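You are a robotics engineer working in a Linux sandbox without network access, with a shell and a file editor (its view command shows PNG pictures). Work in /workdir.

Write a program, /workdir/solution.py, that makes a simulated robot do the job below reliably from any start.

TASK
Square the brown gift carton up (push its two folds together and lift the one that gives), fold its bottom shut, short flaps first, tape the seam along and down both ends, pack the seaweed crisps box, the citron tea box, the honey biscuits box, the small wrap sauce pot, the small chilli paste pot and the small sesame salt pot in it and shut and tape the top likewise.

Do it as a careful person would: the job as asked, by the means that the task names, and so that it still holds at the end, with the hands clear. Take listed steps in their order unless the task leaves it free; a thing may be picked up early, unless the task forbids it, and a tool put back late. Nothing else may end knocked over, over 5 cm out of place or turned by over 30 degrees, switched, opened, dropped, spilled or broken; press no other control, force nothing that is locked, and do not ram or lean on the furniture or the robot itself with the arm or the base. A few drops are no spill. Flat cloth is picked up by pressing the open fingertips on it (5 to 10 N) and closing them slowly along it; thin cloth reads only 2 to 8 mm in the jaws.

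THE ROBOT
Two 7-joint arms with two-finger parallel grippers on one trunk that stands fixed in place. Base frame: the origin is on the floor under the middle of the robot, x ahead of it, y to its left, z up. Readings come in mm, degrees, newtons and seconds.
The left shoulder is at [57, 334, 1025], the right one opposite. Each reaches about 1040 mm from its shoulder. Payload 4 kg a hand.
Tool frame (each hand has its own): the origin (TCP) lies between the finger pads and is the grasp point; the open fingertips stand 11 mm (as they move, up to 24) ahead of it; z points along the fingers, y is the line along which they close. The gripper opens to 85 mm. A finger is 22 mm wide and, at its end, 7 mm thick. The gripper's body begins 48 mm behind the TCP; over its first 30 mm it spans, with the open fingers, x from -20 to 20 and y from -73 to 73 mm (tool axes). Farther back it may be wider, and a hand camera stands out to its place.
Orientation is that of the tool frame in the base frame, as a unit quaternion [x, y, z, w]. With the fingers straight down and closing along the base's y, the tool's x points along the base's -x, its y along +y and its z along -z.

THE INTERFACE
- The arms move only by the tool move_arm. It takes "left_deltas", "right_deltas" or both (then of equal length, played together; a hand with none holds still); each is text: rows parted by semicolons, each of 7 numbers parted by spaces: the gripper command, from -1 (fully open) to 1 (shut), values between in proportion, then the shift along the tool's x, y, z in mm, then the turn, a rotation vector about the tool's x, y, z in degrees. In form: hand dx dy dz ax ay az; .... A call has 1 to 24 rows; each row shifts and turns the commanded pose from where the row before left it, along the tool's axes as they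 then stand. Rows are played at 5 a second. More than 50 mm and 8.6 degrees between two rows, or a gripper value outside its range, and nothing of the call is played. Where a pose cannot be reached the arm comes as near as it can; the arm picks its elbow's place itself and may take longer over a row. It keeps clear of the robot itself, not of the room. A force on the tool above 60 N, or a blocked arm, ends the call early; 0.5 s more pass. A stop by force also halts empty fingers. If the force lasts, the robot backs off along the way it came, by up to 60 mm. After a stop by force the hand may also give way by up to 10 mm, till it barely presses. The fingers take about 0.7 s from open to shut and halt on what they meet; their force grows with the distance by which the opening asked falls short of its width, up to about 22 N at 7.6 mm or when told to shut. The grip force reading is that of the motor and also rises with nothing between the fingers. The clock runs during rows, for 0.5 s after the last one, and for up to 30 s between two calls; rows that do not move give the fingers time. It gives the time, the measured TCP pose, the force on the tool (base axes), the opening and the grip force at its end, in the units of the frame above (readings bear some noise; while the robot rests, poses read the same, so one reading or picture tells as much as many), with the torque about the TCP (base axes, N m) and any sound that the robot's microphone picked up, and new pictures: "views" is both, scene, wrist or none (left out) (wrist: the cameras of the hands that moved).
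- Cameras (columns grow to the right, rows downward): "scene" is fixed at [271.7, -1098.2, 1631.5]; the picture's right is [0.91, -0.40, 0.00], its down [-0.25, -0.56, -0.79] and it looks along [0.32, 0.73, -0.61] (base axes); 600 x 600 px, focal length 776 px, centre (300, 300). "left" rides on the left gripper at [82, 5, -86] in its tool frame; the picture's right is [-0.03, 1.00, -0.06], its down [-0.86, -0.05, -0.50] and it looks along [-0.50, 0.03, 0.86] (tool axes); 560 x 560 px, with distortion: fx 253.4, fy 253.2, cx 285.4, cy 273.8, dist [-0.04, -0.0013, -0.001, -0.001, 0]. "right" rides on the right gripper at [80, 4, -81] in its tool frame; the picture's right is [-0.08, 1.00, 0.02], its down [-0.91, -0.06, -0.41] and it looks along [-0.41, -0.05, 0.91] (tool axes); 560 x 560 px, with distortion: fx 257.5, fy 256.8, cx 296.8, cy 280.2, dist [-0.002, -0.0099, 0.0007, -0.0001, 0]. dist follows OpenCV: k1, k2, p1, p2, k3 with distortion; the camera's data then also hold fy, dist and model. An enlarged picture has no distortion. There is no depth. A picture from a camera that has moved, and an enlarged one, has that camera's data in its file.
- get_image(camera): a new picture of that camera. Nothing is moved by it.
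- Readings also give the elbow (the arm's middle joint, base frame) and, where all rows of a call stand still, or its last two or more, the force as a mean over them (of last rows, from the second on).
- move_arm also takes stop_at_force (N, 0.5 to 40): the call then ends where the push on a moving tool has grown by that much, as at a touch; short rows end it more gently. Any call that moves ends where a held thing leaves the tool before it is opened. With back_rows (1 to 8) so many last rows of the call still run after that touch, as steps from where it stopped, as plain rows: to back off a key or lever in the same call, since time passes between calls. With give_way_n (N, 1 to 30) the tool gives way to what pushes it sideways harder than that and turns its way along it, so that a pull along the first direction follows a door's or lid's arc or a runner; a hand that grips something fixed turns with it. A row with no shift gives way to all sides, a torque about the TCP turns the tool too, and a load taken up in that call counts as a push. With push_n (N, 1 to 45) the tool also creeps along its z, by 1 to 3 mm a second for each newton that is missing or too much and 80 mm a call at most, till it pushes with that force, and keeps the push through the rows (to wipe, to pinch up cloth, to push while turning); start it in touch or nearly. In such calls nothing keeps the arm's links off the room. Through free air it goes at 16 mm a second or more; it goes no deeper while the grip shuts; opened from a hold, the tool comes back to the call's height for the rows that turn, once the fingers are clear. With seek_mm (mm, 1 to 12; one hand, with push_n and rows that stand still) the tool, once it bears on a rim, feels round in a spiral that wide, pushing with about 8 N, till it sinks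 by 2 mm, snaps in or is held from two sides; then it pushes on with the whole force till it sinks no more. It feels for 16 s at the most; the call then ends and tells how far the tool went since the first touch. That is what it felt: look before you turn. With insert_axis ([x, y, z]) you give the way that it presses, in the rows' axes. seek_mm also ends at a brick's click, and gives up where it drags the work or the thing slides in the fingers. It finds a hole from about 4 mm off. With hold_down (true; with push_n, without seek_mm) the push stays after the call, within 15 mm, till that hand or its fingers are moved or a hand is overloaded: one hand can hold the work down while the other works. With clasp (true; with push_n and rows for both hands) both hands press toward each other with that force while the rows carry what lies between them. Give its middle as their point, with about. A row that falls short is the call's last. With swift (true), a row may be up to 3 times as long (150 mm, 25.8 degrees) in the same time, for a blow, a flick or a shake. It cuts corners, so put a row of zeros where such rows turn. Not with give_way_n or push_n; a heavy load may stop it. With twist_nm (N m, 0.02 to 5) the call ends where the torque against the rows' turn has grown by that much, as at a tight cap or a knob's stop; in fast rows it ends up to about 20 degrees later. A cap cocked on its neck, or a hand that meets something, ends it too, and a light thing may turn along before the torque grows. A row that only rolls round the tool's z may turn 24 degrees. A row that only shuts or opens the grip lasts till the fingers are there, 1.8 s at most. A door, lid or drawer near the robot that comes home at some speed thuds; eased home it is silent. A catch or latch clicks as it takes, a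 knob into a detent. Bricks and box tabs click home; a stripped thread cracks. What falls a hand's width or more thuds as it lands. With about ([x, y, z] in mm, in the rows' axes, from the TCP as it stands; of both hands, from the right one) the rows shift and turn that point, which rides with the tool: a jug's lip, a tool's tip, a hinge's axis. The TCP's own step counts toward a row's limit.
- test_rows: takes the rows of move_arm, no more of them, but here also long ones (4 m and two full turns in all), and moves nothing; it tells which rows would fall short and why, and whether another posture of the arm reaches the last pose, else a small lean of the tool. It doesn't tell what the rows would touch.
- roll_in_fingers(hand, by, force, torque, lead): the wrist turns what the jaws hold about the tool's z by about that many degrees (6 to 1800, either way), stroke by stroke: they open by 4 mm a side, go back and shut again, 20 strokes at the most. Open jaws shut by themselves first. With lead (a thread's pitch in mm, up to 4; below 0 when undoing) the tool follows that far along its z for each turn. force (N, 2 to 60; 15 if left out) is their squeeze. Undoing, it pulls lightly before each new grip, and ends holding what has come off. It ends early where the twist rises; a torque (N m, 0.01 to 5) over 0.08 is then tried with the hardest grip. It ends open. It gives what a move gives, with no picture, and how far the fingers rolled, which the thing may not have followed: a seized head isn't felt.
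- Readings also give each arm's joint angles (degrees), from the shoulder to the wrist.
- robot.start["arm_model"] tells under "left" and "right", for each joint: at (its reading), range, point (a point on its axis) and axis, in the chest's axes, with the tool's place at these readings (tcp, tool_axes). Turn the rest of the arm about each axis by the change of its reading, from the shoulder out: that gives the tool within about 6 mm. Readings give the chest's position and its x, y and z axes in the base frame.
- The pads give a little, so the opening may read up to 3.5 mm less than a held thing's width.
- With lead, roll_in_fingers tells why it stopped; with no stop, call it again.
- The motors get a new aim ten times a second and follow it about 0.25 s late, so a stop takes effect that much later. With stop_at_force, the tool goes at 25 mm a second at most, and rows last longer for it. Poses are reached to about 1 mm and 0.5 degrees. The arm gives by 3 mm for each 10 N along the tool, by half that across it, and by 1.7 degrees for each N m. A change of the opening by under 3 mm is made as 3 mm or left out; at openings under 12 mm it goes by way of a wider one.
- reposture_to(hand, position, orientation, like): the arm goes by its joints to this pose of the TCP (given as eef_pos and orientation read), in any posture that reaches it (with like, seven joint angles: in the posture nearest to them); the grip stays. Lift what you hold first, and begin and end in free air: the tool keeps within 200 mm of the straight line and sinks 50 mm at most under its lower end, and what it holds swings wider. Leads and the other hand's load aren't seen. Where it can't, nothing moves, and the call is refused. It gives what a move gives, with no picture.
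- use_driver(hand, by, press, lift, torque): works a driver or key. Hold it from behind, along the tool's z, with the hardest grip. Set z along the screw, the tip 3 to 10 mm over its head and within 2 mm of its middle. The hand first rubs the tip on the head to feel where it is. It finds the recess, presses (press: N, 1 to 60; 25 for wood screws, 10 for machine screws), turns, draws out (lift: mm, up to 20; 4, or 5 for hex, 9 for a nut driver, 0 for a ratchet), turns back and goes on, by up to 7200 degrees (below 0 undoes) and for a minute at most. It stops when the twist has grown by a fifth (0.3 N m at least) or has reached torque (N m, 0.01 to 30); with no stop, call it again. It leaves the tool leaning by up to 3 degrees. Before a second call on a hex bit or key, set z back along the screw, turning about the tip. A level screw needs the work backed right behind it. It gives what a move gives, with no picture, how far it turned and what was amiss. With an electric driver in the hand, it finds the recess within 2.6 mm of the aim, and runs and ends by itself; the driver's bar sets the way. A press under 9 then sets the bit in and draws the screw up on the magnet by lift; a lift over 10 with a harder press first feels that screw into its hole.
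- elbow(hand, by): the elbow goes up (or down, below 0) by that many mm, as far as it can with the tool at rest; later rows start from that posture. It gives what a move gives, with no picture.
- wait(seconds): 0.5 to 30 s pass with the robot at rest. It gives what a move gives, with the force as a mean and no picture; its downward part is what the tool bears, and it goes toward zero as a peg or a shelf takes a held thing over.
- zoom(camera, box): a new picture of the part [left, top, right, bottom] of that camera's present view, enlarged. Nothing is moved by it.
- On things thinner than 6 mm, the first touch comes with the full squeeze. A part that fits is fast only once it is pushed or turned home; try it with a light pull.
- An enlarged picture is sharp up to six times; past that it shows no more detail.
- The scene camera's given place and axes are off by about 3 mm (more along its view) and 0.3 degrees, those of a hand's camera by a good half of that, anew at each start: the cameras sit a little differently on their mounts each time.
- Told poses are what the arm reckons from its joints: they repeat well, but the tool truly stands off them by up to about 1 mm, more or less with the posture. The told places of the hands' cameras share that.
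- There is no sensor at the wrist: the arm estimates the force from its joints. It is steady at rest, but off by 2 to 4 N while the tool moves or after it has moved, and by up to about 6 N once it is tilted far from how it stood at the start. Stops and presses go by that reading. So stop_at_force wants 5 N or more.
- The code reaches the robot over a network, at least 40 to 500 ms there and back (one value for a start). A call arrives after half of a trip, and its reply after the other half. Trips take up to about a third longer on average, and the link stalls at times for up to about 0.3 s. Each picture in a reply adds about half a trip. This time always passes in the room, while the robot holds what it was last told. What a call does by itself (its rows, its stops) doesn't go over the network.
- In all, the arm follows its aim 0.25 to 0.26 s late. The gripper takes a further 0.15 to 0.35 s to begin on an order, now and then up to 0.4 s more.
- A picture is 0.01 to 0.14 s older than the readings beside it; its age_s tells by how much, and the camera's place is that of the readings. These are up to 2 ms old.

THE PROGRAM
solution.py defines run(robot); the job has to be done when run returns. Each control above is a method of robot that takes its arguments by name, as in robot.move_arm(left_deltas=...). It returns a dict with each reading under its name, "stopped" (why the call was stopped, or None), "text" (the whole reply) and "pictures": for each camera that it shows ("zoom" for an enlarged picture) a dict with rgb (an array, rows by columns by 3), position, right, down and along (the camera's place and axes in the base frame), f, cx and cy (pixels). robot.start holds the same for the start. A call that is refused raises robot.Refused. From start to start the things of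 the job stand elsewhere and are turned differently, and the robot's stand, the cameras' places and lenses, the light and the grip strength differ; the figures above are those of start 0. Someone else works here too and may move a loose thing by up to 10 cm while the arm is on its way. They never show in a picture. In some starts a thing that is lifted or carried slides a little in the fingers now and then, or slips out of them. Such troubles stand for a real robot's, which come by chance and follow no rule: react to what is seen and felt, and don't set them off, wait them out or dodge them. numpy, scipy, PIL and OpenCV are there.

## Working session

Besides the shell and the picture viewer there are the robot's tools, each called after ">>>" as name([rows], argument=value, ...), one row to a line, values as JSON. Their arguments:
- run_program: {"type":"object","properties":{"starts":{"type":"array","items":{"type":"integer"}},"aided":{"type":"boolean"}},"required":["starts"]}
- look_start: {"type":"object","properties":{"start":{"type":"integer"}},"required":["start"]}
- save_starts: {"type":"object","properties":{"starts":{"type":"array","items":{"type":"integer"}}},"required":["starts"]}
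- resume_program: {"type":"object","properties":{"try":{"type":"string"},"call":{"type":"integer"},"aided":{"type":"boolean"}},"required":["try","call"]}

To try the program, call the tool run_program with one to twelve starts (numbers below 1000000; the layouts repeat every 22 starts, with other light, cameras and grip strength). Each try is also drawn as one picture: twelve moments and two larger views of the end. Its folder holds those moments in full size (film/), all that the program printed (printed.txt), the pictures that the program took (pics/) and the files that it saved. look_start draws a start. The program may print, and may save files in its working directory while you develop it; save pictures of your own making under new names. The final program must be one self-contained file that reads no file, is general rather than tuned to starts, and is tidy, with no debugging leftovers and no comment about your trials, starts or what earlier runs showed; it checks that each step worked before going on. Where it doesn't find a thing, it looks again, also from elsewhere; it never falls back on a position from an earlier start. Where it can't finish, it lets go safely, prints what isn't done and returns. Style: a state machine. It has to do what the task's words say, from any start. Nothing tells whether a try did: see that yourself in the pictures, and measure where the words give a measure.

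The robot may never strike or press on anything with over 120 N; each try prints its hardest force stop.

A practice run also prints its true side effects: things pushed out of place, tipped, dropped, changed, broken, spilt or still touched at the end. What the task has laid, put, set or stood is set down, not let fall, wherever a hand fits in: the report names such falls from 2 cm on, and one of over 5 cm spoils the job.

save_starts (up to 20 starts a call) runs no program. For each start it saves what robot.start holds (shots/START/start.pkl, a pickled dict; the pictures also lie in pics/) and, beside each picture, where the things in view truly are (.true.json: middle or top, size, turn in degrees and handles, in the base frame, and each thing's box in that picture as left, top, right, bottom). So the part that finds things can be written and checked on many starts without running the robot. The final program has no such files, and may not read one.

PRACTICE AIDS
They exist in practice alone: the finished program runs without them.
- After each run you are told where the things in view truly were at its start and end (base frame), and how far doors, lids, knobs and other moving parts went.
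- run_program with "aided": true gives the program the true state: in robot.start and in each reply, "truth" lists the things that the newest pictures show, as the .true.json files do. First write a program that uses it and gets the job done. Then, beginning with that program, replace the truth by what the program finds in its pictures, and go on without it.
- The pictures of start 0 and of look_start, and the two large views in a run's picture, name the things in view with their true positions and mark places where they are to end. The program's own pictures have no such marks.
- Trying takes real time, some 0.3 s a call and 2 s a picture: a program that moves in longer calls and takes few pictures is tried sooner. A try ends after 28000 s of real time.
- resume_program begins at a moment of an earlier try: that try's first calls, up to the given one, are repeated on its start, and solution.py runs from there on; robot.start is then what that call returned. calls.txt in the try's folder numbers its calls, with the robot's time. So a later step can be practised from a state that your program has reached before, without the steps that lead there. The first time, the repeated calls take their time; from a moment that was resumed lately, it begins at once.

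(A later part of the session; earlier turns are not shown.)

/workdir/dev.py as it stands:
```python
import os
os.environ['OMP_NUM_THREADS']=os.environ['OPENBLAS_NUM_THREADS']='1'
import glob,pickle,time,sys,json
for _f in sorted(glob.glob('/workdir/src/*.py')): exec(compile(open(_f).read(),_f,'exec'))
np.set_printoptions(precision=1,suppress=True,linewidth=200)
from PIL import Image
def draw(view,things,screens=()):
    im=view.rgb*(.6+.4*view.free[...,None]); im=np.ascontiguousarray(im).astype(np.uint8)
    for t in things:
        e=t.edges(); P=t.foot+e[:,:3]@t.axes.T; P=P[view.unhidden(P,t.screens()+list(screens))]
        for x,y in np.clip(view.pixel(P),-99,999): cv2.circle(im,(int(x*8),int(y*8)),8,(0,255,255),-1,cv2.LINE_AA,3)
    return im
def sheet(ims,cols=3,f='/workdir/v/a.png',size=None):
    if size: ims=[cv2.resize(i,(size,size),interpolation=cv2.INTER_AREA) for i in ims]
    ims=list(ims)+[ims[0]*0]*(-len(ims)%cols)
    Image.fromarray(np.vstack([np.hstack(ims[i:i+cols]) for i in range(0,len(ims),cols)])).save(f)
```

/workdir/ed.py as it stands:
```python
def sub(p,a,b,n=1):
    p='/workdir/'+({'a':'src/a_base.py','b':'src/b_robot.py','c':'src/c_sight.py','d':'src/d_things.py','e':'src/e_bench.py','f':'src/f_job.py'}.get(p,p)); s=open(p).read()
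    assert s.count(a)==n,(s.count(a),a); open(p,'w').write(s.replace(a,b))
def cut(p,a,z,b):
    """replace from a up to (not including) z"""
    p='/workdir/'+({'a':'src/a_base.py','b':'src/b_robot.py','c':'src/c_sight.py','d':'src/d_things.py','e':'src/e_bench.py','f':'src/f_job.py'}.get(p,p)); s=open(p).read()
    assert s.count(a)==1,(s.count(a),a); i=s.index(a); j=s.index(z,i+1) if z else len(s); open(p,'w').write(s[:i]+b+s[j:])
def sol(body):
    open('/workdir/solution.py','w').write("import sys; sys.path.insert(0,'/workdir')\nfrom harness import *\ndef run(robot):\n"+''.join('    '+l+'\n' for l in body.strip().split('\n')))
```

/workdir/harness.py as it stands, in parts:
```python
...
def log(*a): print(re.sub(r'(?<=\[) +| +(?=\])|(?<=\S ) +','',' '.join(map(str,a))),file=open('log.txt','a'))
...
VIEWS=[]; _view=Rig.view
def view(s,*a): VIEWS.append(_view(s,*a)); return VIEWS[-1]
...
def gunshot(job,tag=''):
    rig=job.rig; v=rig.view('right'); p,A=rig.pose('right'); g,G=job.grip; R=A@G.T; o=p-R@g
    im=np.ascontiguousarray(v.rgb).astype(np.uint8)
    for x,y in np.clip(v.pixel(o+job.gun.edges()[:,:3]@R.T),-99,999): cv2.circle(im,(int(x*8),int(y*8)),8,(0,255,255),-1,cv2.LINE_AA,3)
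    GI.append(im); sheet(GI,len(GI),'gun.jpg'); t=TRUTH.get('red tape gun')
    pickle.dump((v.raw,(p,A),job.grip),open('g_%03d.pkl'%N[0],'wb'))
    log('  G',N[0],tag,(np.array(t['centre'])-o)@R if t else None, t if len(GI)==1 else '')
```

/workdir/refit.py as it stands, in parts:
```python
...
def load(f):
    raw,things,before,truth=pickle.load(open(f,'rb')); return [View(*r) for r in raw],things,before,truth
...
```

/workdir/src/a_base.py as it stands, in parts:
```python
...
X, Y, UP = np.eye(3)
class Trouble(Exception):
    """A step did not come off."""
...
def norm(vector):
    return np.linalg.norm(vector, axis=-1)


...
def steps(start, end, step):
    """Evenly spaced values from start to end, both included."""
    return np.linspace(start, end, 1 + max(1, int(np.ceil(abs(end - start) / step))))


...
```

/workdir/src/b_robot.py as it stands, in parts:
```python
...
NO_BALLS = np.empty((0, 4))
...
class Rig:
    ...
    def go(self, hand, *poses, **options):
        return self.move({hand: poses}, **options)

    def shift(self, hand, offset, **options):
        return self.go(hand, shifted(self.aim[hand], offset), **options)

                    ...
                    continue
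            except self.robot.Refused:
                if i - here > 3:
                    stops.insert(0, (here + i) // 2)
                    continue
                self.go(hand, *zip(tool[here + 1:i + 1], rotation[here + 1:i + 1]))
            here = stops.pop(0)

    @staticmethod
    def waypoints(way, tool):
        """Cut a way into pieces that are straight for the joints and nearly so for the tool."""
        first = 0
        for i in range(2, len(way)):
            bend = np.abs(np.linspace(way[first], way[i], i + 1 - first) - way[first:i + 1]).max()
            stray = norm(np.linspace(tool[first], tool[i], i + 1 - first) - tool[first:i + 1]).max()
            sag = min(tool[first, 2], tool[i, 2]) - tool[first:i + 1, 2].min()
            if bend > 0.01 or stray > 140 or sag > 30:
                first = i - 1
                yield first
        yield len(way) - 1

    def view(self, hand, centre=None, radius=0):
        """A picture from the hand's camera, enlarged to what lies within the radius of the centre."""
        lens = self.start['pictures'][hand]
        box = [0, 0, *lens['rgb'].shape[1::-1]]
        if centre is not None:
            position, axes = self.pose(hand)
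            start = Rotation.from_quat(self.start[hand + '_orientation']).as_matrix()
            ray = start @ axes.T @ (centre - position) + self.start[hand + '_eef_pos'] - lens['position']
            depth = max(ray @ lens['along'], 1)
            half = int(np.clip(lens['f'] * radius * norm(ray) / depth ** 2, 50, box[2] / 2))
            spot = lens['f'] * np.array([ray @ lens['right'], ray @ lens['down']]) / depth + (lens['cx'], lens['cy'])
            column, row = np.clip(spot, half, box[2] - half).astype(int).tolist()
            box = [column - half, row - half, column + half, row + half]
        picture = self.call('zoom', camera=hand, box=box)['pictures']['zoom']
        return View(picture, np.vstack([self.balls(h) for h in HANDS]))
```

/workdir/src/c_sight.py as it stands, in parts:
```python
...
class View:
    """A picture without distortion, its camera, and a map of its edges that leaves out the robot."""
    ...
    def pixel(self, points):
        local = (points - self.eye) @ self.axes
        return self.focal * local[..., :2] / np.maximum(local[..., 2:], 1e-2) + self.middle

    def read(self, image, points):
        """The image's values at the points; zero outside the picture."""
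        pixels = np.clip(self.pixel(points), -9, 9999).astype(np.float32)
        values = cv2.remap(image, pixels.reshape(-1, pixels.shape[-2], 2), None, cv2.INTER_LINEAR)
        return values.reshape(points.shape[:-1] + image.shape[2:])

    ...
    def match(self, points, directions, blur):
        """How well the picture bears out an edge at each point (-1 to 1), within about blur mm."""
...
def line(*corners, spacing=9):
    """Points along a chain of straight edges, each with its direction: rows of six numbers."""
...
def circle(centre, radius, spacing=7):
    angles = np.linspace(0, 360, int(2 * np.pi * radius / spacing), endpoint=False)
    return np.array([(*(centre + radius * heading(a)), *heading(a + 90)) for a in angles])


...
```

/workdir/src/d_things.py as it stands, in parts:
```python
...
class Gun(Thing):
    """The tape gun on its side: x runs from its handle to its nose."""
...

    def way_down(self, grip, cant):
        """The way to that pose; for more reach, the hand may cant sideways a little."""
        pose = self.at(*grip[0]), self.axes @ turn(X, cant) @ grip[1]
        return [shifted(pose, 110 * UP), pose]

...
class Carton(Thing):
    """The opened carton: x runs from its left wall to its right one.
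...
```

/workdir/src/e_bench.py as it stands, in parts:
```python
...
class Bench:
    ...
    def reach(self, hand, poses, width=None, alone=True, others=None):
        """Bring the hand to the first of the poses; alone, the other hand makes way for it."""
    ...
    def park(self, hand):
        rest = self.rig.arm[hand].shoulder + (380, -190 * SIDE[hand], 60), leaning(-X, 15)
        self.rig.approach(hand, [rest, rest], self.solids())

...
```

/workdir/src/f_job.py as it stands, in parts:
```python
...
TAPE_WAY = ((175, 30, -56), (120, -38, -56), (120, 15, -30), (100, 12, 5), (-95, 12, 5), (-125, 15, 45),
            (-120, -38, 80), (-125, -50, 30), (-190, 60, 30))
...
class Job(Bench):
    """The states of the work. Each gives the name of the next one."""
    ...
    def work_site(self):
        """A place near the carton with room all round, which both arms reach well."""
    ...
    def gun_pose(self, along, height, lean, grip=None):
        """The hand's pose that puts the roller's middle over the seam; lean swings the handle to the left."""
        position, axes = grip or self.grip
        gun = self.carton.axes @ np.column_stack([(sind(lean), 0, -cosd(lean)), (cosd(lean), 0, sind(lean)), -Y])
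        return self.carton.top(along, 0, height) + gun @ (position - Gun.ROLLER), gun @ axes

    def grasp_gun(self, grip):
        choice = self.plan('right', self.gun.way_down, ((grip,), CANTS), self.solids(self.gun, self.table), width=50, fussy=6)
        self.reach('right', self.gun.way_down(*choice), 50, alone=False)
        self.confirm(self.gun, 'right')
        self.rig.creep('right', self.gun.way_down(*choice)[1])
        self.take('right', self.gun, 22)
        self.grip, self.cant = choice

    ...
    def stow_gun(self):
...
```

```bash
cd /workdir; cat harness.py; cat ed.py; cat lg.sh; cat solution.py | tail -30
```

```text
# dev harness: logging, overlays, checkpoints
from dev import *
import dev,traceback
T0=time.time(); N=[0]; TRUTH={}; FRESH=[]; SPENT=Counter()
def log(*a): print(re.sub(r'(?<=\[) +| +(?=\])|(?<=\S ) +','',' '.join(map(str,a))),file=open('log.txt','a'))
_call=Rig.call
def call(s,name,**k):
    t=time.time()
    try: r=_call(s,name,**k)
    except s.robot.Refused as e: log('   REFUSED',name,k.get('hand'),str(e)[:200]); N[0]-=1; raise
    finally: N[0]+=1; SPENT[name]+=time.time()-t
    line=[f'{x.name}:{x.lineno}' for x in traceback.extract_stack() if 'f_job' in x.filename or 'solution' in x.filename][-1:]
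    heard=[l for l in r['text'].split('\n') if l.startswith('heard')]
    hs=[h for h in HANDS if h+'_deltas' in k or k.get('hand')==h]
    print(N[0],name[:4],*line,*[f"{h[0]} p{s.pose(h)[0]} lag{s.lag(h) if name=='move_arm' else ''} F{s.force(h)} w{s.width(h):.1f}/{s.reading[h+'_gripper_force']} q{np.degrees(s.posture(h)).round().astype(int)}" for h in hs],*heard,r.get('stopped') or '',file=open('moves.txt','a'))
    if heard: log('  ',N[0],*line,*heard)
    if r.get('truth') and name=='zoom':
        FRESH[:]=[t['name'].replace('brown gift ','') for t in r['truth']]; TRUTH.update(zip(FRESH,r['truth']))
    return r
Rig.call=call
_vi=View.__init__
def vi(s,p,b): _vi(s,p,b); s.raw=(p,b); s.n=N[0]
View.__init__=vi
def angles(): return ' '.join(''.join(w[0] for w in k.split()[1:3])+'=%g'%TRUTH[k]['now'] for k in sorted(FRESH,key=lambda k:k.split()[:0:-1]) if abs(TRUTH[k].get('now',0))>1.5 and 'back wall' not in k)
def error(t):
    if not FRESH: return ''
    if isinstance(t,Carton):
        for a,b in(('carton left wall','carton right wall'),('carton','carton back wall')):
            if a in FRESH and b in FRESH: return 'err %s '%(t.middle()-(np.array(TRUTH[a]['centre'])+TRUTH[b]['centre'])/2)+angles()
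        return angles()
    if isinstance(t,FlatCarton) and 'carton' in FRESH: C=TRUTH['carton']; return 'err %s'%(t.foot-C['centre']-80*heading(C['yaw'])+2*UP)
    C=[TRUTH[k] for k in FRESH if k.endswith(t.NAME) and 'goal' not in k]
    if C: C=min(C,key=lambda c:norm(t.foot-c['centre'])); return 'err %s %.0f'%(t.foot-[*C['centre'][:2],C['foot_top_z'][0]],(t.yaw-C['yaw']+90)%180-90)
    return ''
VIEWS=[]; _view=Rig.view
def view(s,*a): VIEWS.append(_view(s,*a)); return VIEWS[-1]
Rig.view=view
def keep(tag,things,before=None):
    if VIEWS:
        sheet([draw(v,things) for v in VIEWS],len(VIEWS),'o_%03d_%s.jpg'%(N[0],tag))
        pickle.dump(([v.raw for v in VIEWS],things,before,{k:TRUTH[k] for k in FRESH}),open('v_%03d_%s.pkl'%(N[0],tag),'wb'))
    VIEWS.clear()
def say(tag,t): log('  ',N[0],tag,t.NAME,t.foot,'%.1f'%t.yaw,'s=%.2f'%t.score,*['%s=%.0f'%(k[0],v) for k,v in t.angle.items() if abs(v)>1.5],error(t))
LAST=[None]; _seek=Thing.seek
def seek(s,*a,**k): LAST[0]=s; return _seek(s,*a,**k)
Thing.seek=seek
def wrap(name):
    f=getattr(Bench,name)
    def g(s,t,*a,**k):
        VIEWS.clear(); before=deepcopy(t); r=None
        try: r=f(s,t,*a,**k); return r
        finally: o=r if isinstance(r,Thing) else LAST[0]; say(name,o); keep(name,[o],before)
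    setattr(Bench,name,g)
wrap('locate'); wrap('confirm')
def restore(robot,folder,n):
    job,state=pickle.load(open(f'/workdir/runs/{folder}/ck_{n:03d}.pkl','rb')); job.rig.robot=robot; N[0]=n; return job,state
def checkpoint(job,state):
    robot,job.rig.robot=job.rig.robot,None; pickle.dump((job,state),open('ck_%03d.pkl'%N[0],'wb')); job.rig.robot=robot
    log(N[0],state.upper(),'t=%.0f real=%.0f'%(job.rig.reading['time'],time.time()-T0))
def steps_of(robot,resume=None,count=99,state=None,fix=None,troubles=3,until=None):
    job,st=restore(robot,*resume) if resume else (Job(robot),'survey'); state=state or st
    if fix: fix(job)
    failed=state.startswith('!'); state=state.strip('!'); visits=Counter()
    while state and count and state!=until:
        checkpoint(job,'!'*failed+state); count-=1; was=state; visits[state,job.taped,len(job.packed)]+=1
        if visits[state,job.taped,len(job.packed)]>(12 if state=='inspect' else 5): break
        try: state,failed=job.recover(state) if failed else getattr(job,state)(),False
        except Exception as e:
            log('FAILED',N[0],repr(e)[:150],*[f'{x.name}:{x.lineno}' for x in traceback.extract_tb(e.__traceback__)][1:]); failed=True; troubles-=1
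            if not troubles or not isinstance(e,(Trouble,robot.Refused)): break
        finally:
            if was=='survey':
                log('  survey',*['%s %.2f'%(t.NAME[-3:],t.score)+(' '+error(t) if error(t) and max(map(abs,map(float,re.findall(r'-?[\d.]+',error(t))[:3])))>3 else '') for t in job.things()])
            keep(was,job.things())
    checkpoint(job,'!'*failed+(state or 'end'))
    return job
def probe(job,tag='',cams=('scene',),save=False):
    rig=job.rig; seen={}
    for c in cams:
        r=rig.call('get_image',camera=c); seen.update({t['name'].replace('brown gift ',''):t for t in r['truth']})
        if save: Image.fromarray(r['pictures'][c]['rgb']).save('p_%03d_%s.jpg'%(N[0],c))
    FRESH[:]=list(seen); TRUTH.update(seen); C=job.carton; A=C.axes
    at=''
    for k in('carton','carton back wall'):
        if k in seen: at+=' %s'%((np.array(seen[k]['centre'])-C.foot)@A)+(' y%.0f'%(seen[k]['yaw']-C.yaw) if k=='carton' else '')
    log('  P',N[0],tag,angles(),at,*[f"{h[0]} lag{rig.lag(h)@A} F{rig.force(h)@A}" for h in HANDS])
def stepwise(job,cams=('scene',),every=3):
    """every listed pose becomes a call of its own, followed by a probe"""
    mv=Rig.move
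    def move(s,paths,**k):
        n=len(list(paths.values())[0])
        for i in range(0,n,every):
            r=mv(s,{h:list(p)[i:i+every] for h,p in paths.items()},**k)
            if max(norm(s.lag(h)) for h in HANDS)>1.6: probe(job,[x.lineno for x in traceback.extract_stack() if 'f_job' in x.filename][-1],cams)
        return r
    Rig.move=move
GI=[]
def gunshot(job,tag=''):
    rig=job.rig; v=rig.view('right'); p,A=rig.pose('right'); g,G=job.grip; R=A@G.T; o=p-R@g
    im=np.ascontiguousarray(v.rgb).astype(np.uint8)
    for x,y in np.clip(v.pixel(o+job.gun.edges()[:,:3]@R.T),-99,999): cv2.circle(im,(int(x*8),int(y*8)),8,(0,255,255),-1,cv2.LINE_AA,3)
    GI.append(im); sheet(GI,len(GI),'gun.jpg'); t=TRUTH.get('red tape gun')
    pickle.dump((v.raw,(p,A),job.grip),open('g_%03d.pkl'%N[0],'wb'))
    log('  G',N[0],tag,(np.array(t['centre'])-o)@R if t else None, t if len(GI)==1 else '')
def sub(p,a,b,n=1):
    p='/workdir/'+({'a':'src/a_base.py','b':'src/b_robot.py','c':'src/c_sight.py','d':'src/d_things.py','e':'src/e_bench.py','f':'src/f_job.py'}.get(p,p)); s=open(p).read()
    assert s.count(a)==n,(s.count(a),a); open(p,'w').write(s.replace(a,b))
def cut(p,a,z,b):
    """replace from a up to (not including) z"""
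    p='/workdir/'+({'a':'src/a_base.py','b':'src/b_robot.py','c':'src/c_sight.py','d':'src/d_things.py','e':'src/e_bench.py','f':'src/f_job.py'}.get(p,p)); s=open(p).read()
    assert s.count(a)==1,(s.count(a),a); i=s.index(a); j=s.index(z,i+1) if z else len(s); open(p,'w').write(s[:i]+b+s[j:])
def sol(body):
    open('/workdir/solution.py','w').write("import sys; sys.path.insert(0,'/workdir')\nfrom harness import *\ndef run(robot):\n"+''.join('    '+l+'\n' for l in body.strip().split('\n')))
#!/bin/bash
# lg.sh [run number] [from call] [to call]
d=$(ls -d /workdir/runs/${1:-}* | tail -1)
if [ -z "$2" ]; then echo $d; [ -z "$1" ] && [ "$(cat /tmp/seen)" = "$d" ] && exit; echo $d > /tmp/seen; cut -c1-260 $d/log.txt; else awk -v a=$2 -v b=${3:-9999} '$1>=a && $1<=b' $d/moves.txt | grep -v ' zoom ' | sed -E 's/ +/ /g; s/\[ /[/g; s/ \]/]/g' | { [ -z "$Q" ] && sed -E 's/ q\[[^]]*\]//g' || cat; } | cut -c1-${W:-210}; fi
import sys; sys.path.insert(0,'/workdir')
from harness import *
def run(robot):
    j,_=restore(robot,'043_start41',126); rig=j.rig; C=j.carton
    gunshot(j,'lifted')
    j.reach('right',[j.gun_pose(*s) for s in TAPE_WAY],alone=False,others=NO_BALLS); gunshot(j,'reached')
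    roller=j.grip[1].T@(Gun.ROLLER-j.grip[0]); right=C.axes[:,0]
    rig.go('right',j.gun_pose(145,-38,-56),j.gun_pose(121,-35,-56),step=12)
    for d in (6,8,10,12):
        rig.bear('right',-right,d,roller); log(d,rig.force('right'),rig.reading['right_wrist_torque'],rig.pose('right')[0])
        rig.shift('right',8*UP,step=4); rig.shift('right',-8*UP,step=4)
    gunshot(j,'pressed')
```

```bash
cd /workdir; cat runs/044_start41/log.txt; cat dev.py; cat dry.py
```

```text
  G 127 lifted [2.8 0.1 27.] {'name': 'red tape gun', 'centre': [739.0, -546.0, 867.0], 'size': [307.0, 125.0, 58.0], 'yaw': 1.0, 'tilt': 3, 'foot_top_z': [830.0, 904.0], 'handles': [[646.0, -565.0, 872.0]]}
  G 130 reached [2.5 1.1 23.4] 
6 [1.3 -6.2 -3.8] [-0.55, -0.02, 0.28] [636.1 -548.3 943.7]
8 [0.8 -7.9 -4.2] [-0.69, -0.13, 0.27] [635. -546.6 943.8]
10 [-0.7 -8.1 -3.4] [-0.75, -0.01, 0.01] [635.3 -544.8 944.4]
12 [0.7 -9.8 -3.7] [-0.83, -0.25, -0.01] [635.6 -540. 944.4]
  G 147 pressed [1. 4.9 23.5] 
import os
os.environ['OMP_NUM_THREADS']=os.environ['OPENBLAS_NUM_THREADS']='1'
import glob,pickle,time,sys,json
for _f in sorted(glob.glob('/workdir/src/*.py')): exec(compile(open(_f).read(),_f,'exec'))
np.set_printoptions(precision=1,suppress=True,linewidth=200)
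from PIL import Image
def draw(view,things,screens=()):
    im=view.rgb*(.6+.4*view.free[...,None]); im=np.ascontiguousarray(im).astype(np.uint8)
    for t in things:
        e=t.edges(); P=t.foot+e[:,:3]@t.axes.T; P=P[view.unhidden(P,t.screens()+list(screens))]
        for x,y in np.clip(view.pixel(P),-99,999): cv2.circle(im,(int(x*8),int(y*8)),8,(0,255,255),-1,cv2.LINE_AA,3)
    return im
def sheet(ims,cols=3,f='/workdir/v/a.png',size=None):
    if size: ims=[cv2.resize(i,(size,size),interpolation=cv2.INTER_AREA) for i in ims]
    ims=list(ims)+[ims[0]*0]*(-len(ims)%cols)
    Image.fromarray(np.vstack([np.hstack(ims[i:i+cols]) for i in range(0,len(ims),cols)])).save(f)
# kinematic dry run of the whole job on the 22 layouts
from dev import *
import dev,traceback
D=pickle.load(open('db.pkl','rb'))
class Fake:
    class Refused(Exception): pass
    def __init__(s,n):
        s.start=pickle.load(open(f'shots/{n}/start.pkl','rb')); c=np.array(s.start['chest position'])
        s.arm={h:Arm(s.start['arm_model'][h],c) for h in HANDS}; s.q={h:np.radians(s.start[h+'_joint angles'])[None] for h in HANDS}
        s.p={h:(np.array(s.start[h+'_eef_pos']),Rotation.from_quat(s.start[h+'_orientation']).as_matrix()) for h in HANDS}; s.w=dict(left=85,right=85); s.n=Counter(); s.floor=dict(left=0,right=0); s.gap=999; s.ease=99
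    def rep(s,text=''):
        r=dict(stopped=None,text=text)
        for h in HANDS: r.update({h+'_eef_pos':s.p[h][0],h+'_orientation':Rotation.from_matrix(s.p[h][1]).as_quat(),h+'_joint angles':np.degrees(s.q[h][0]),h+'_width':max(s.w[h],s.floor[h]),h+'_wrist_force':[0,0,0],h+'_gripper_force':1})
        return r
    def move_arm(s,**k):
        s.n['move']+=1; R={h:np.array([r.split() for r in k[h+'_deltas'].split(';')],float) for h in HANDS if h+'_deltas' in k}
        for i in range(len(list(R.values())[0])):
            for h in R:
                r=R[h][i]; p,A=s.p[h]; s.p[h]=(p+A@r[1:4],A@Rotation.from_rotvec(np.radians(r[4:])).as_matrix()); s.w[h]=(1-r[0])*42.5
                if s.w[h]>1: s.floor[h]=0
                s.q[h],e=s.arm[h].solve(s.q[h],s.p[h],8); e=s.arm[h].ease(s.q[h],e)[0]
                if e<s.ease: s.ease=e; s.at=(h[0],np.degrees(s.q[h][0]).astype(int).tolist(),[x.lineno for x in traceback.extract_stack() if 'f_job' in x.filename][0])
            B=[s.arm[h].balls(s.q[h],np.vstack([hand_balls(max(s.w[h],s.floor[h])),s.job.rig.load[h]]))[0] for h in HANDS]; d=norm(B[0][:,None,:3]-B[1][:,:3])-B[0][:,3:]-B[1][:,3]
            if d.min()<s.gap: s.gap=d.min(); s.pair=[int(x)-14 for x in np.unravel_index(d.argmin(),d.shape)]+[[x.lineno for x in traceback.extract_stack() if 'f_job' in x.filename][0]]
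        return s.rep()
    def reposture_to(s,hand,position,like,orientation):
        s.n['repo']+=1; s.p[hand]=(np.array(position),Rotation.from_quat(orientation).as_matrix()); s.q[hand]=np.radians(like)[None]; return s.rep()
    def elbow(s,hand,by):
        arm=s.arm[hand]; z=lambda q:arm.forward(q)[2][:,3,2]; goal=z(s.q[hand])[0]+by; rng=np.random.default_rng(0); notes.append('elbow')
        for _ in range(12):
            q,e=arm.solve(s.q[hand]+rng.normal(size=(12,7))*.04,s.p[hand],5); ok=((q>arm.low)&(q<arm.high)).all(1)
            if ok.any(): q=q[ok]; s.q[hand]=q[[np.abs(z(q)-goal).argmin()]]
        return s.rep()
    def wait(s,seconds): return s.rep()
Carton.bare_spots=lambda *a:0
Rig.bear=lambda s,*a:None
def touch(s,hand,offset,force=7):
    d=norm(offset); s.shift(hand,unit(offset)*{35:14.5,40:25,22:9}.get(round(d),d/2)); return s.pose(hand)
Rig.touch=touch; Rig.view=lambda s,*a:None
class Dry(Job):
    def find_all_goods(s,a): s.gaze('left',s.tray.foot+40*UP,190,0,(20,35,50,5))
    def confirm(s,*a,**k): pass
    def locate(s,g,hands=HANDS): [s.gaze(h,g[0].middle(),200,15*SIDE[h]) for h in hands[::-1]]; return g[0]
    def take(s,h,t,w): s.rig.robot.floor[h]=w; super().take(h,t,w)
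    def transfer(s,w,f,p,h,g,e):
        super().transfer(w,f,p,h,g,e)
if len(glob.glob('drystubs.py')): exec(open('drystubs.py').read())
_best=Rig.best; notes=[]
def best(s,hand,way,*a,**k):
    c,m=_best(s,hand,way,*a,**k)
    if m<LIM and state not in('pack',) and sys._getframe(1).f_code.co_name!='merit': notes.append('%s.%s%s=%.0f'%(hand[0],way.__name__,str(c).replace(' ','').replace("'%s',"%hand,''),m))
    return c,m
Rig.best=best; LIM=-20
def go(n):
    global state
    f=Fake(n); j=f.job=Dry(f); j.__dict__.update(deepcopy(D[n])); state='make_room'; out=[]; t0=time.time()
    for i in range(60):
        notes.clear(); f.gap=999; f.ease=99; t=time.time()
        try:
            nxt=getattr(j,state)()
            if state=='make_room': notes.append('m%.0f'%j.note)
            if state=='make_room' and nxt=='inspect':
                c=j.guesses[0]; notes.append('%s %.0f'%((c.foot-j.carton.foot)[:2],c.yaw-j.carton.yaw))
        except Trouble as e: notes.append('TROUBLE %s @%s'%(e,[x.name+str(x.lineno) for x in traceback.extract_tb(e.__traceback__)][1:])); nxt=None
        if f.gap<((3 if "short" in state else 11) if state.startswith("fold") else 20): notes.append('armgap %.0f%s'%(f.gap,f.pair))
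        if f.ease<4: notes.append('ease %.0f%s'%(f.ease,f.at))
        if time.time()-t>12: notes.append('%.0fs'%(time.time()-t))
        if notes: out.append((state[:9]+': ' if state!='pack' else '')+' '.join(notes))
        state=nxt
        if not state or state==STOP: break
    print(n,'%.0fs'%(time.time()-t0),dict(f.n),j.carton.foot[:2],round(j.carton.yaw),'|'.join(out),flush=True)
STOP=None
if __name__=='__main__':
    from multiprocessing import Pool
    if sys.argv[1:] and not sys.argv[-1].isdigit(): STOP=sys.argv.pop()
    Pool(2).map(go,[int(a) for a in sys.argv[1:]] or range(22),1)
```

View /workdir/runs/044_start41/gun.jpg

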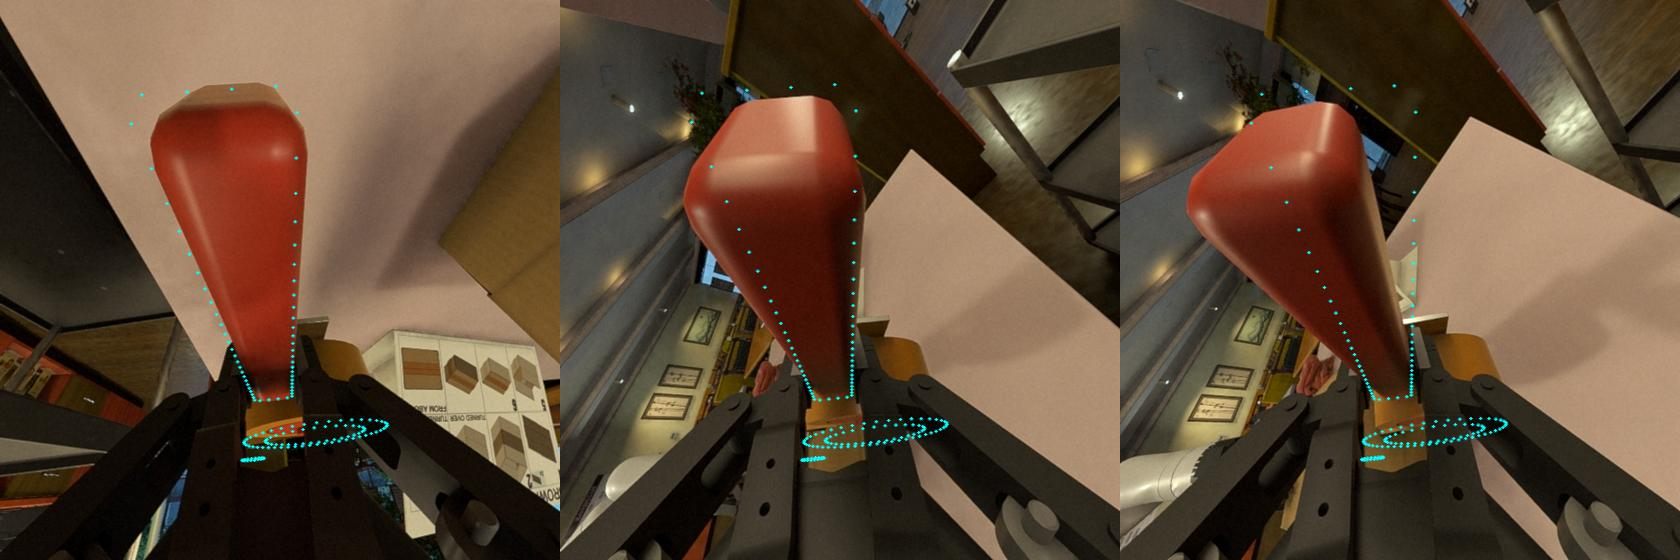

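```bash
cd /workdir; cat > e1.py <<'EOF'
from ed import *
sub('d','''    def way_down(self, grip, cant):''','''    @staticmethod
    def seen_grip(view, pose, grip):
        """The grip as the hand's camera shows it: the gun's weight turns it in the fingers, and it may slide."""
        sides = [line(*[(x, y, 37) for x in np.geomspace(20, 135, 40) - 165]) for y in (-27.5, -5.5)]
        edges = np.vstack(sides + [line((-153, -21, 22), (-153, -12, 22), spacing=0.6)])
        to_base = pose[1] @ grip[1].T
        slips = np.array(list(product(steps(-16, 16, 4), (0,), steps(-10, 4, 2), (0,), steps(-8, 26, 1), steps(-4, 4, 1))))
        nudges = np.array(list(product(*[(0, -size, size) if size else (0,) for size in (1, 0.5, 1, 0, 0.5, 0.3)])))
        for blur in np.geomspace(2, 0.25, 16):
            spins = Rotation.from_rotvec(np.radians(slips[:, 3:])).as_matrix().transpose(0, 2, 1)
            points = pose[0] + ((edges[:, :3] - grip[0]) @ spins + slips[:, None, :3]) @ to_base.T
            scores = view.match(points, edges[:, 3:] @ spins @ to_base.T, blur).mean(1)
            slip, spin = slips[scores.argmax()], spins[scores.argmax()]
            slips = slip + blur * nudges
        Gun.note = slip, scores.max(), points[scores.argmax()]
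        if scores.max() < 0.3:
            raise Trouble('the tape gun does not sit properly in the hand')
        return grip[0] - spin @ slip[:3], spin @ grip[1]

    def way_down(self, grip, cant):''')
EOF
./py e1.py
cat > gt.py <<'EOF'
from dev import *
ims=[]
for f in sorted(sum([glob.glob(a) for a in sys.argv[1:]],[])):
    raw,pose,grip=pickle.load(open(f,'rb'))[:3]; v=View(raw[0],NO_BALLS); t=time.time()
    try: g=Gun.seen_grip(v,pose,grip)
    except Trouble: g=grip
    slip,s,P=Gun.note
    conv=lambda p: grip[0]+grip[1]@g[1].T@(p-g[0])
    print(f[5:],slip,'%.2f'%s,'centre',conv(np.array([0,0,29.])),'roller',conv(Gun.ROLLER)-Gun.ROLLER,'%.1fs'%(time.time()-t))
    im=np.ascontiguousarray(v.rgb).astype(np.uint8)
    for x,y in v.pixel(P): cv2.circle(im,(int(x*8),int(y*8)),8,(0,255,255),-1,cv2.LINE_AA,3)
    ims.append(im[40:460,40:400])
sheet(ims,min(5,len(ims)))
EOF
./py gt.py 'runs/044*/g_*.pkl'
```

```text
044_start41/g_127.pkl [ 4.  -0.1  5.1  0.  -2.6 -1.3] 0.57 centre [ 4.6 -1.1 36.2] roller [ 3.2 -4.3 13.6] 0.6s
044_start41/g_130.pkl [17.1  0.3  1.9  0.   5.2  1.2] 0.48 centre [16.   1.2 26.8] roller [ 16.7   4.1 -15.1] 0.4s
044_start41/g_147.pkl [14.   2.   3.8  0.   4.9  5.5] 0.52 centre [11.5  6.2 29. ] roller [ 15.4  20.  -12.2] 0.4s
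```

View /workdir/v/a.png

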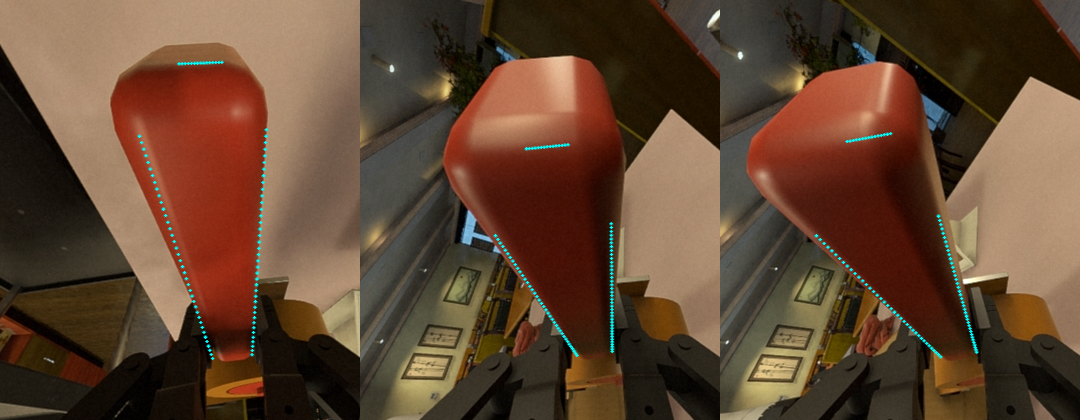

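```bash
cd /workdir; cat > e1.py <<'EOF'
from ed import *
cut('d','''        sides = [line(*[(x, y, 37)''','''    def way_down(self, grip, cant):''','''        edges = np.array(list(product(np.geomspace(30, 135, 40) - 170, (-27.5, -5.5), (37,))))
        inward = np.sign(grip[0] - edges) * Y
        red = np.clip(np.log((view.rgb[..., 0] + 5) / (view.rgb[..., 1] + 5)), 0.3, 0.9)
        slips = np.array(list(product((0,), (0,), steps(-10, 4, 1), (0,), steps(-8, 26, 1), steps(-4, 4, 0.5))))
        nudges = np.array(list(product(*[{0, -size, size} for size in (0, 0.5, 1, 0, 0.6, 0.3)])))
        to_base = pose[1] @ grip[1].T
        for blur in np.geomspace(1.2, 0.3, 16):
            spins = Rotation.from_rotvec(np.radians(slips[:, 3:])).as_matrix().transpose(0, 2, 1)
            inside, rim, outside = (pose[0] + ((edges + s * blur * inward - grip[0]) @ spins + slips[:, None, :3]) @ to_base.T for s in (1, 0, -1))
            scores = (view.read(red, inside) - view.read(red, outside) + view.match(rim, spins[:, :1] @ to_base.T, blur) / 2).mean(1)
            slip, spin = slips[scores.argmax()], spins[scores.argmax()]
            slips = slip + blur * nudges
        Gun.note = slip, scores.max(), rim[scores.argmax()]
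        if scores.max() < 0.3:
            raise Trouble('the tape gun does not sit properly in the hand')
        return grip[0] - spin @ slip[:3], spin @ grip[1]

''')
EOF
./py e1.py; ./py gt.py 'runs/044*/g_*.pkl'
```

```text
044_start41/g_127.pkl [0.  0.9 2.1 0.  2.4 0. ] 0.67 centre [-0.3  0.9 29.2] roller [-0.3  0.9 -5.7] 0.3s
044_start41/g_130.pkl [ 0.  -0.4  2.3  0.   6.9  1. ] 0.43 centre [-1.5  0.4 25.9] roller [ -1.3   2.8 -20.2] 0.2s
044_start41/g_147.pkl [ 0.  -0.5  4.7  0.   5.2  4.5] 0.40 centre [-2.3  3.1 29.6] roller [  1.   14.5 -12.4] 0.2s
```

View /workdir/v/a.png

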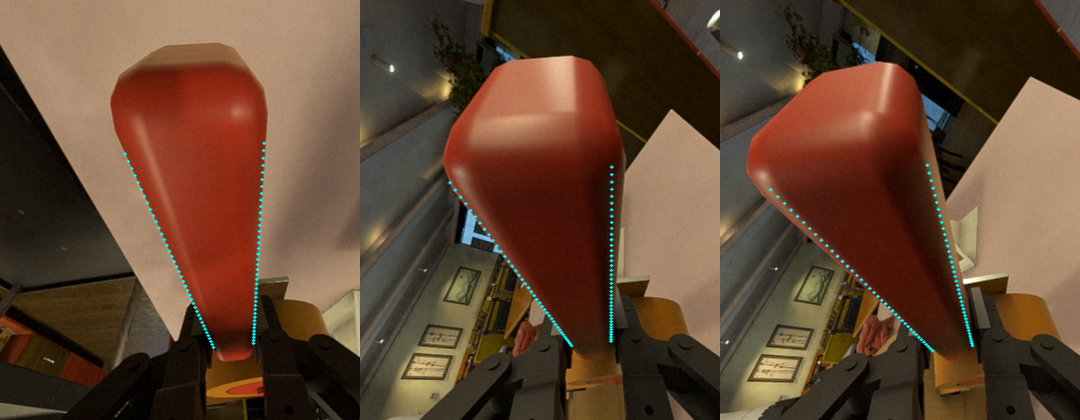

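```bash
cd /workdir; cat > e1.py <<'EOF'
from ed import *
cut('harness.py','GI=[]',None,'''def gunshot(job,tag=''):
    rig=job.rig; v=rig.view('right'); VIEWS.pop(); p,A=rig.pose('right'); g,G=job.grip; R=A@G.T; o=p-R@g; t=TRUTH.get('red tape gun')
    c,h=[(np.array(x)-o)@R for x in (t['centre'],t['handles'][0])]
    pickle.dump((v.raw,(p,A),job.grip,c,h),open('g_%03d.pkl'%N[0],'wb'))
    log('  G',N[0],tag,c,h,'th%.1f'%np.degrees(np.arctan2(h[2]-c[2],c[0]-h[0])),rig.reading['right_gripper_force'])
''')
sol('''
D=pickle.load(open('/workdir/db.pkl','rb'))
n=min(range(22),key=lambda n:norm(np.subtract(pickle.load(open(f'/workdir/shots/{n}/start.pkl','rb'))['pictures']['scene']['position'],robot.start['pictures']['scene']['position'])))
j=Job(robot); j.__dict__.update(deepcopy(D[n])); rig=j.rig
j.park('left'); j.grasp_gun(Gun.grip(25,180)); gunshot(j,'gripped')
rig.shift('right',110*UP,step=10); gunshot(j,'lifted')
site=j.work_site(); j.carton=Carton(site[:3]+60*UP,site[3],90,False,True); j.carton.angle.update(left=90,right=90,near=90,far=90)
j.reach('right',[j.gun_pose(*s) for s in TAPE_WAY],alone=False,others=NO_BALLS); gunshot(j,'reached')
rig.go('right',*[j.gun_pose(*s) for s in TAPE_WAY[1:4]]); gunshot(j,'top')
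rig.go('right',*[j.gun_pose(*s) for s in TAPE_WAY[4:7]]); gunshot(j,'left')
rig.go('right',*[j.gun_pose(*s) for s in TAPE_WAY[7:]])
j.reach('right',j.gun.way_down(j.grip,j.cant),alone=False); gunshot(j,'back')
j.stow_gun()
''')
EOF
./py e1.py
```

```text
(no output)
```

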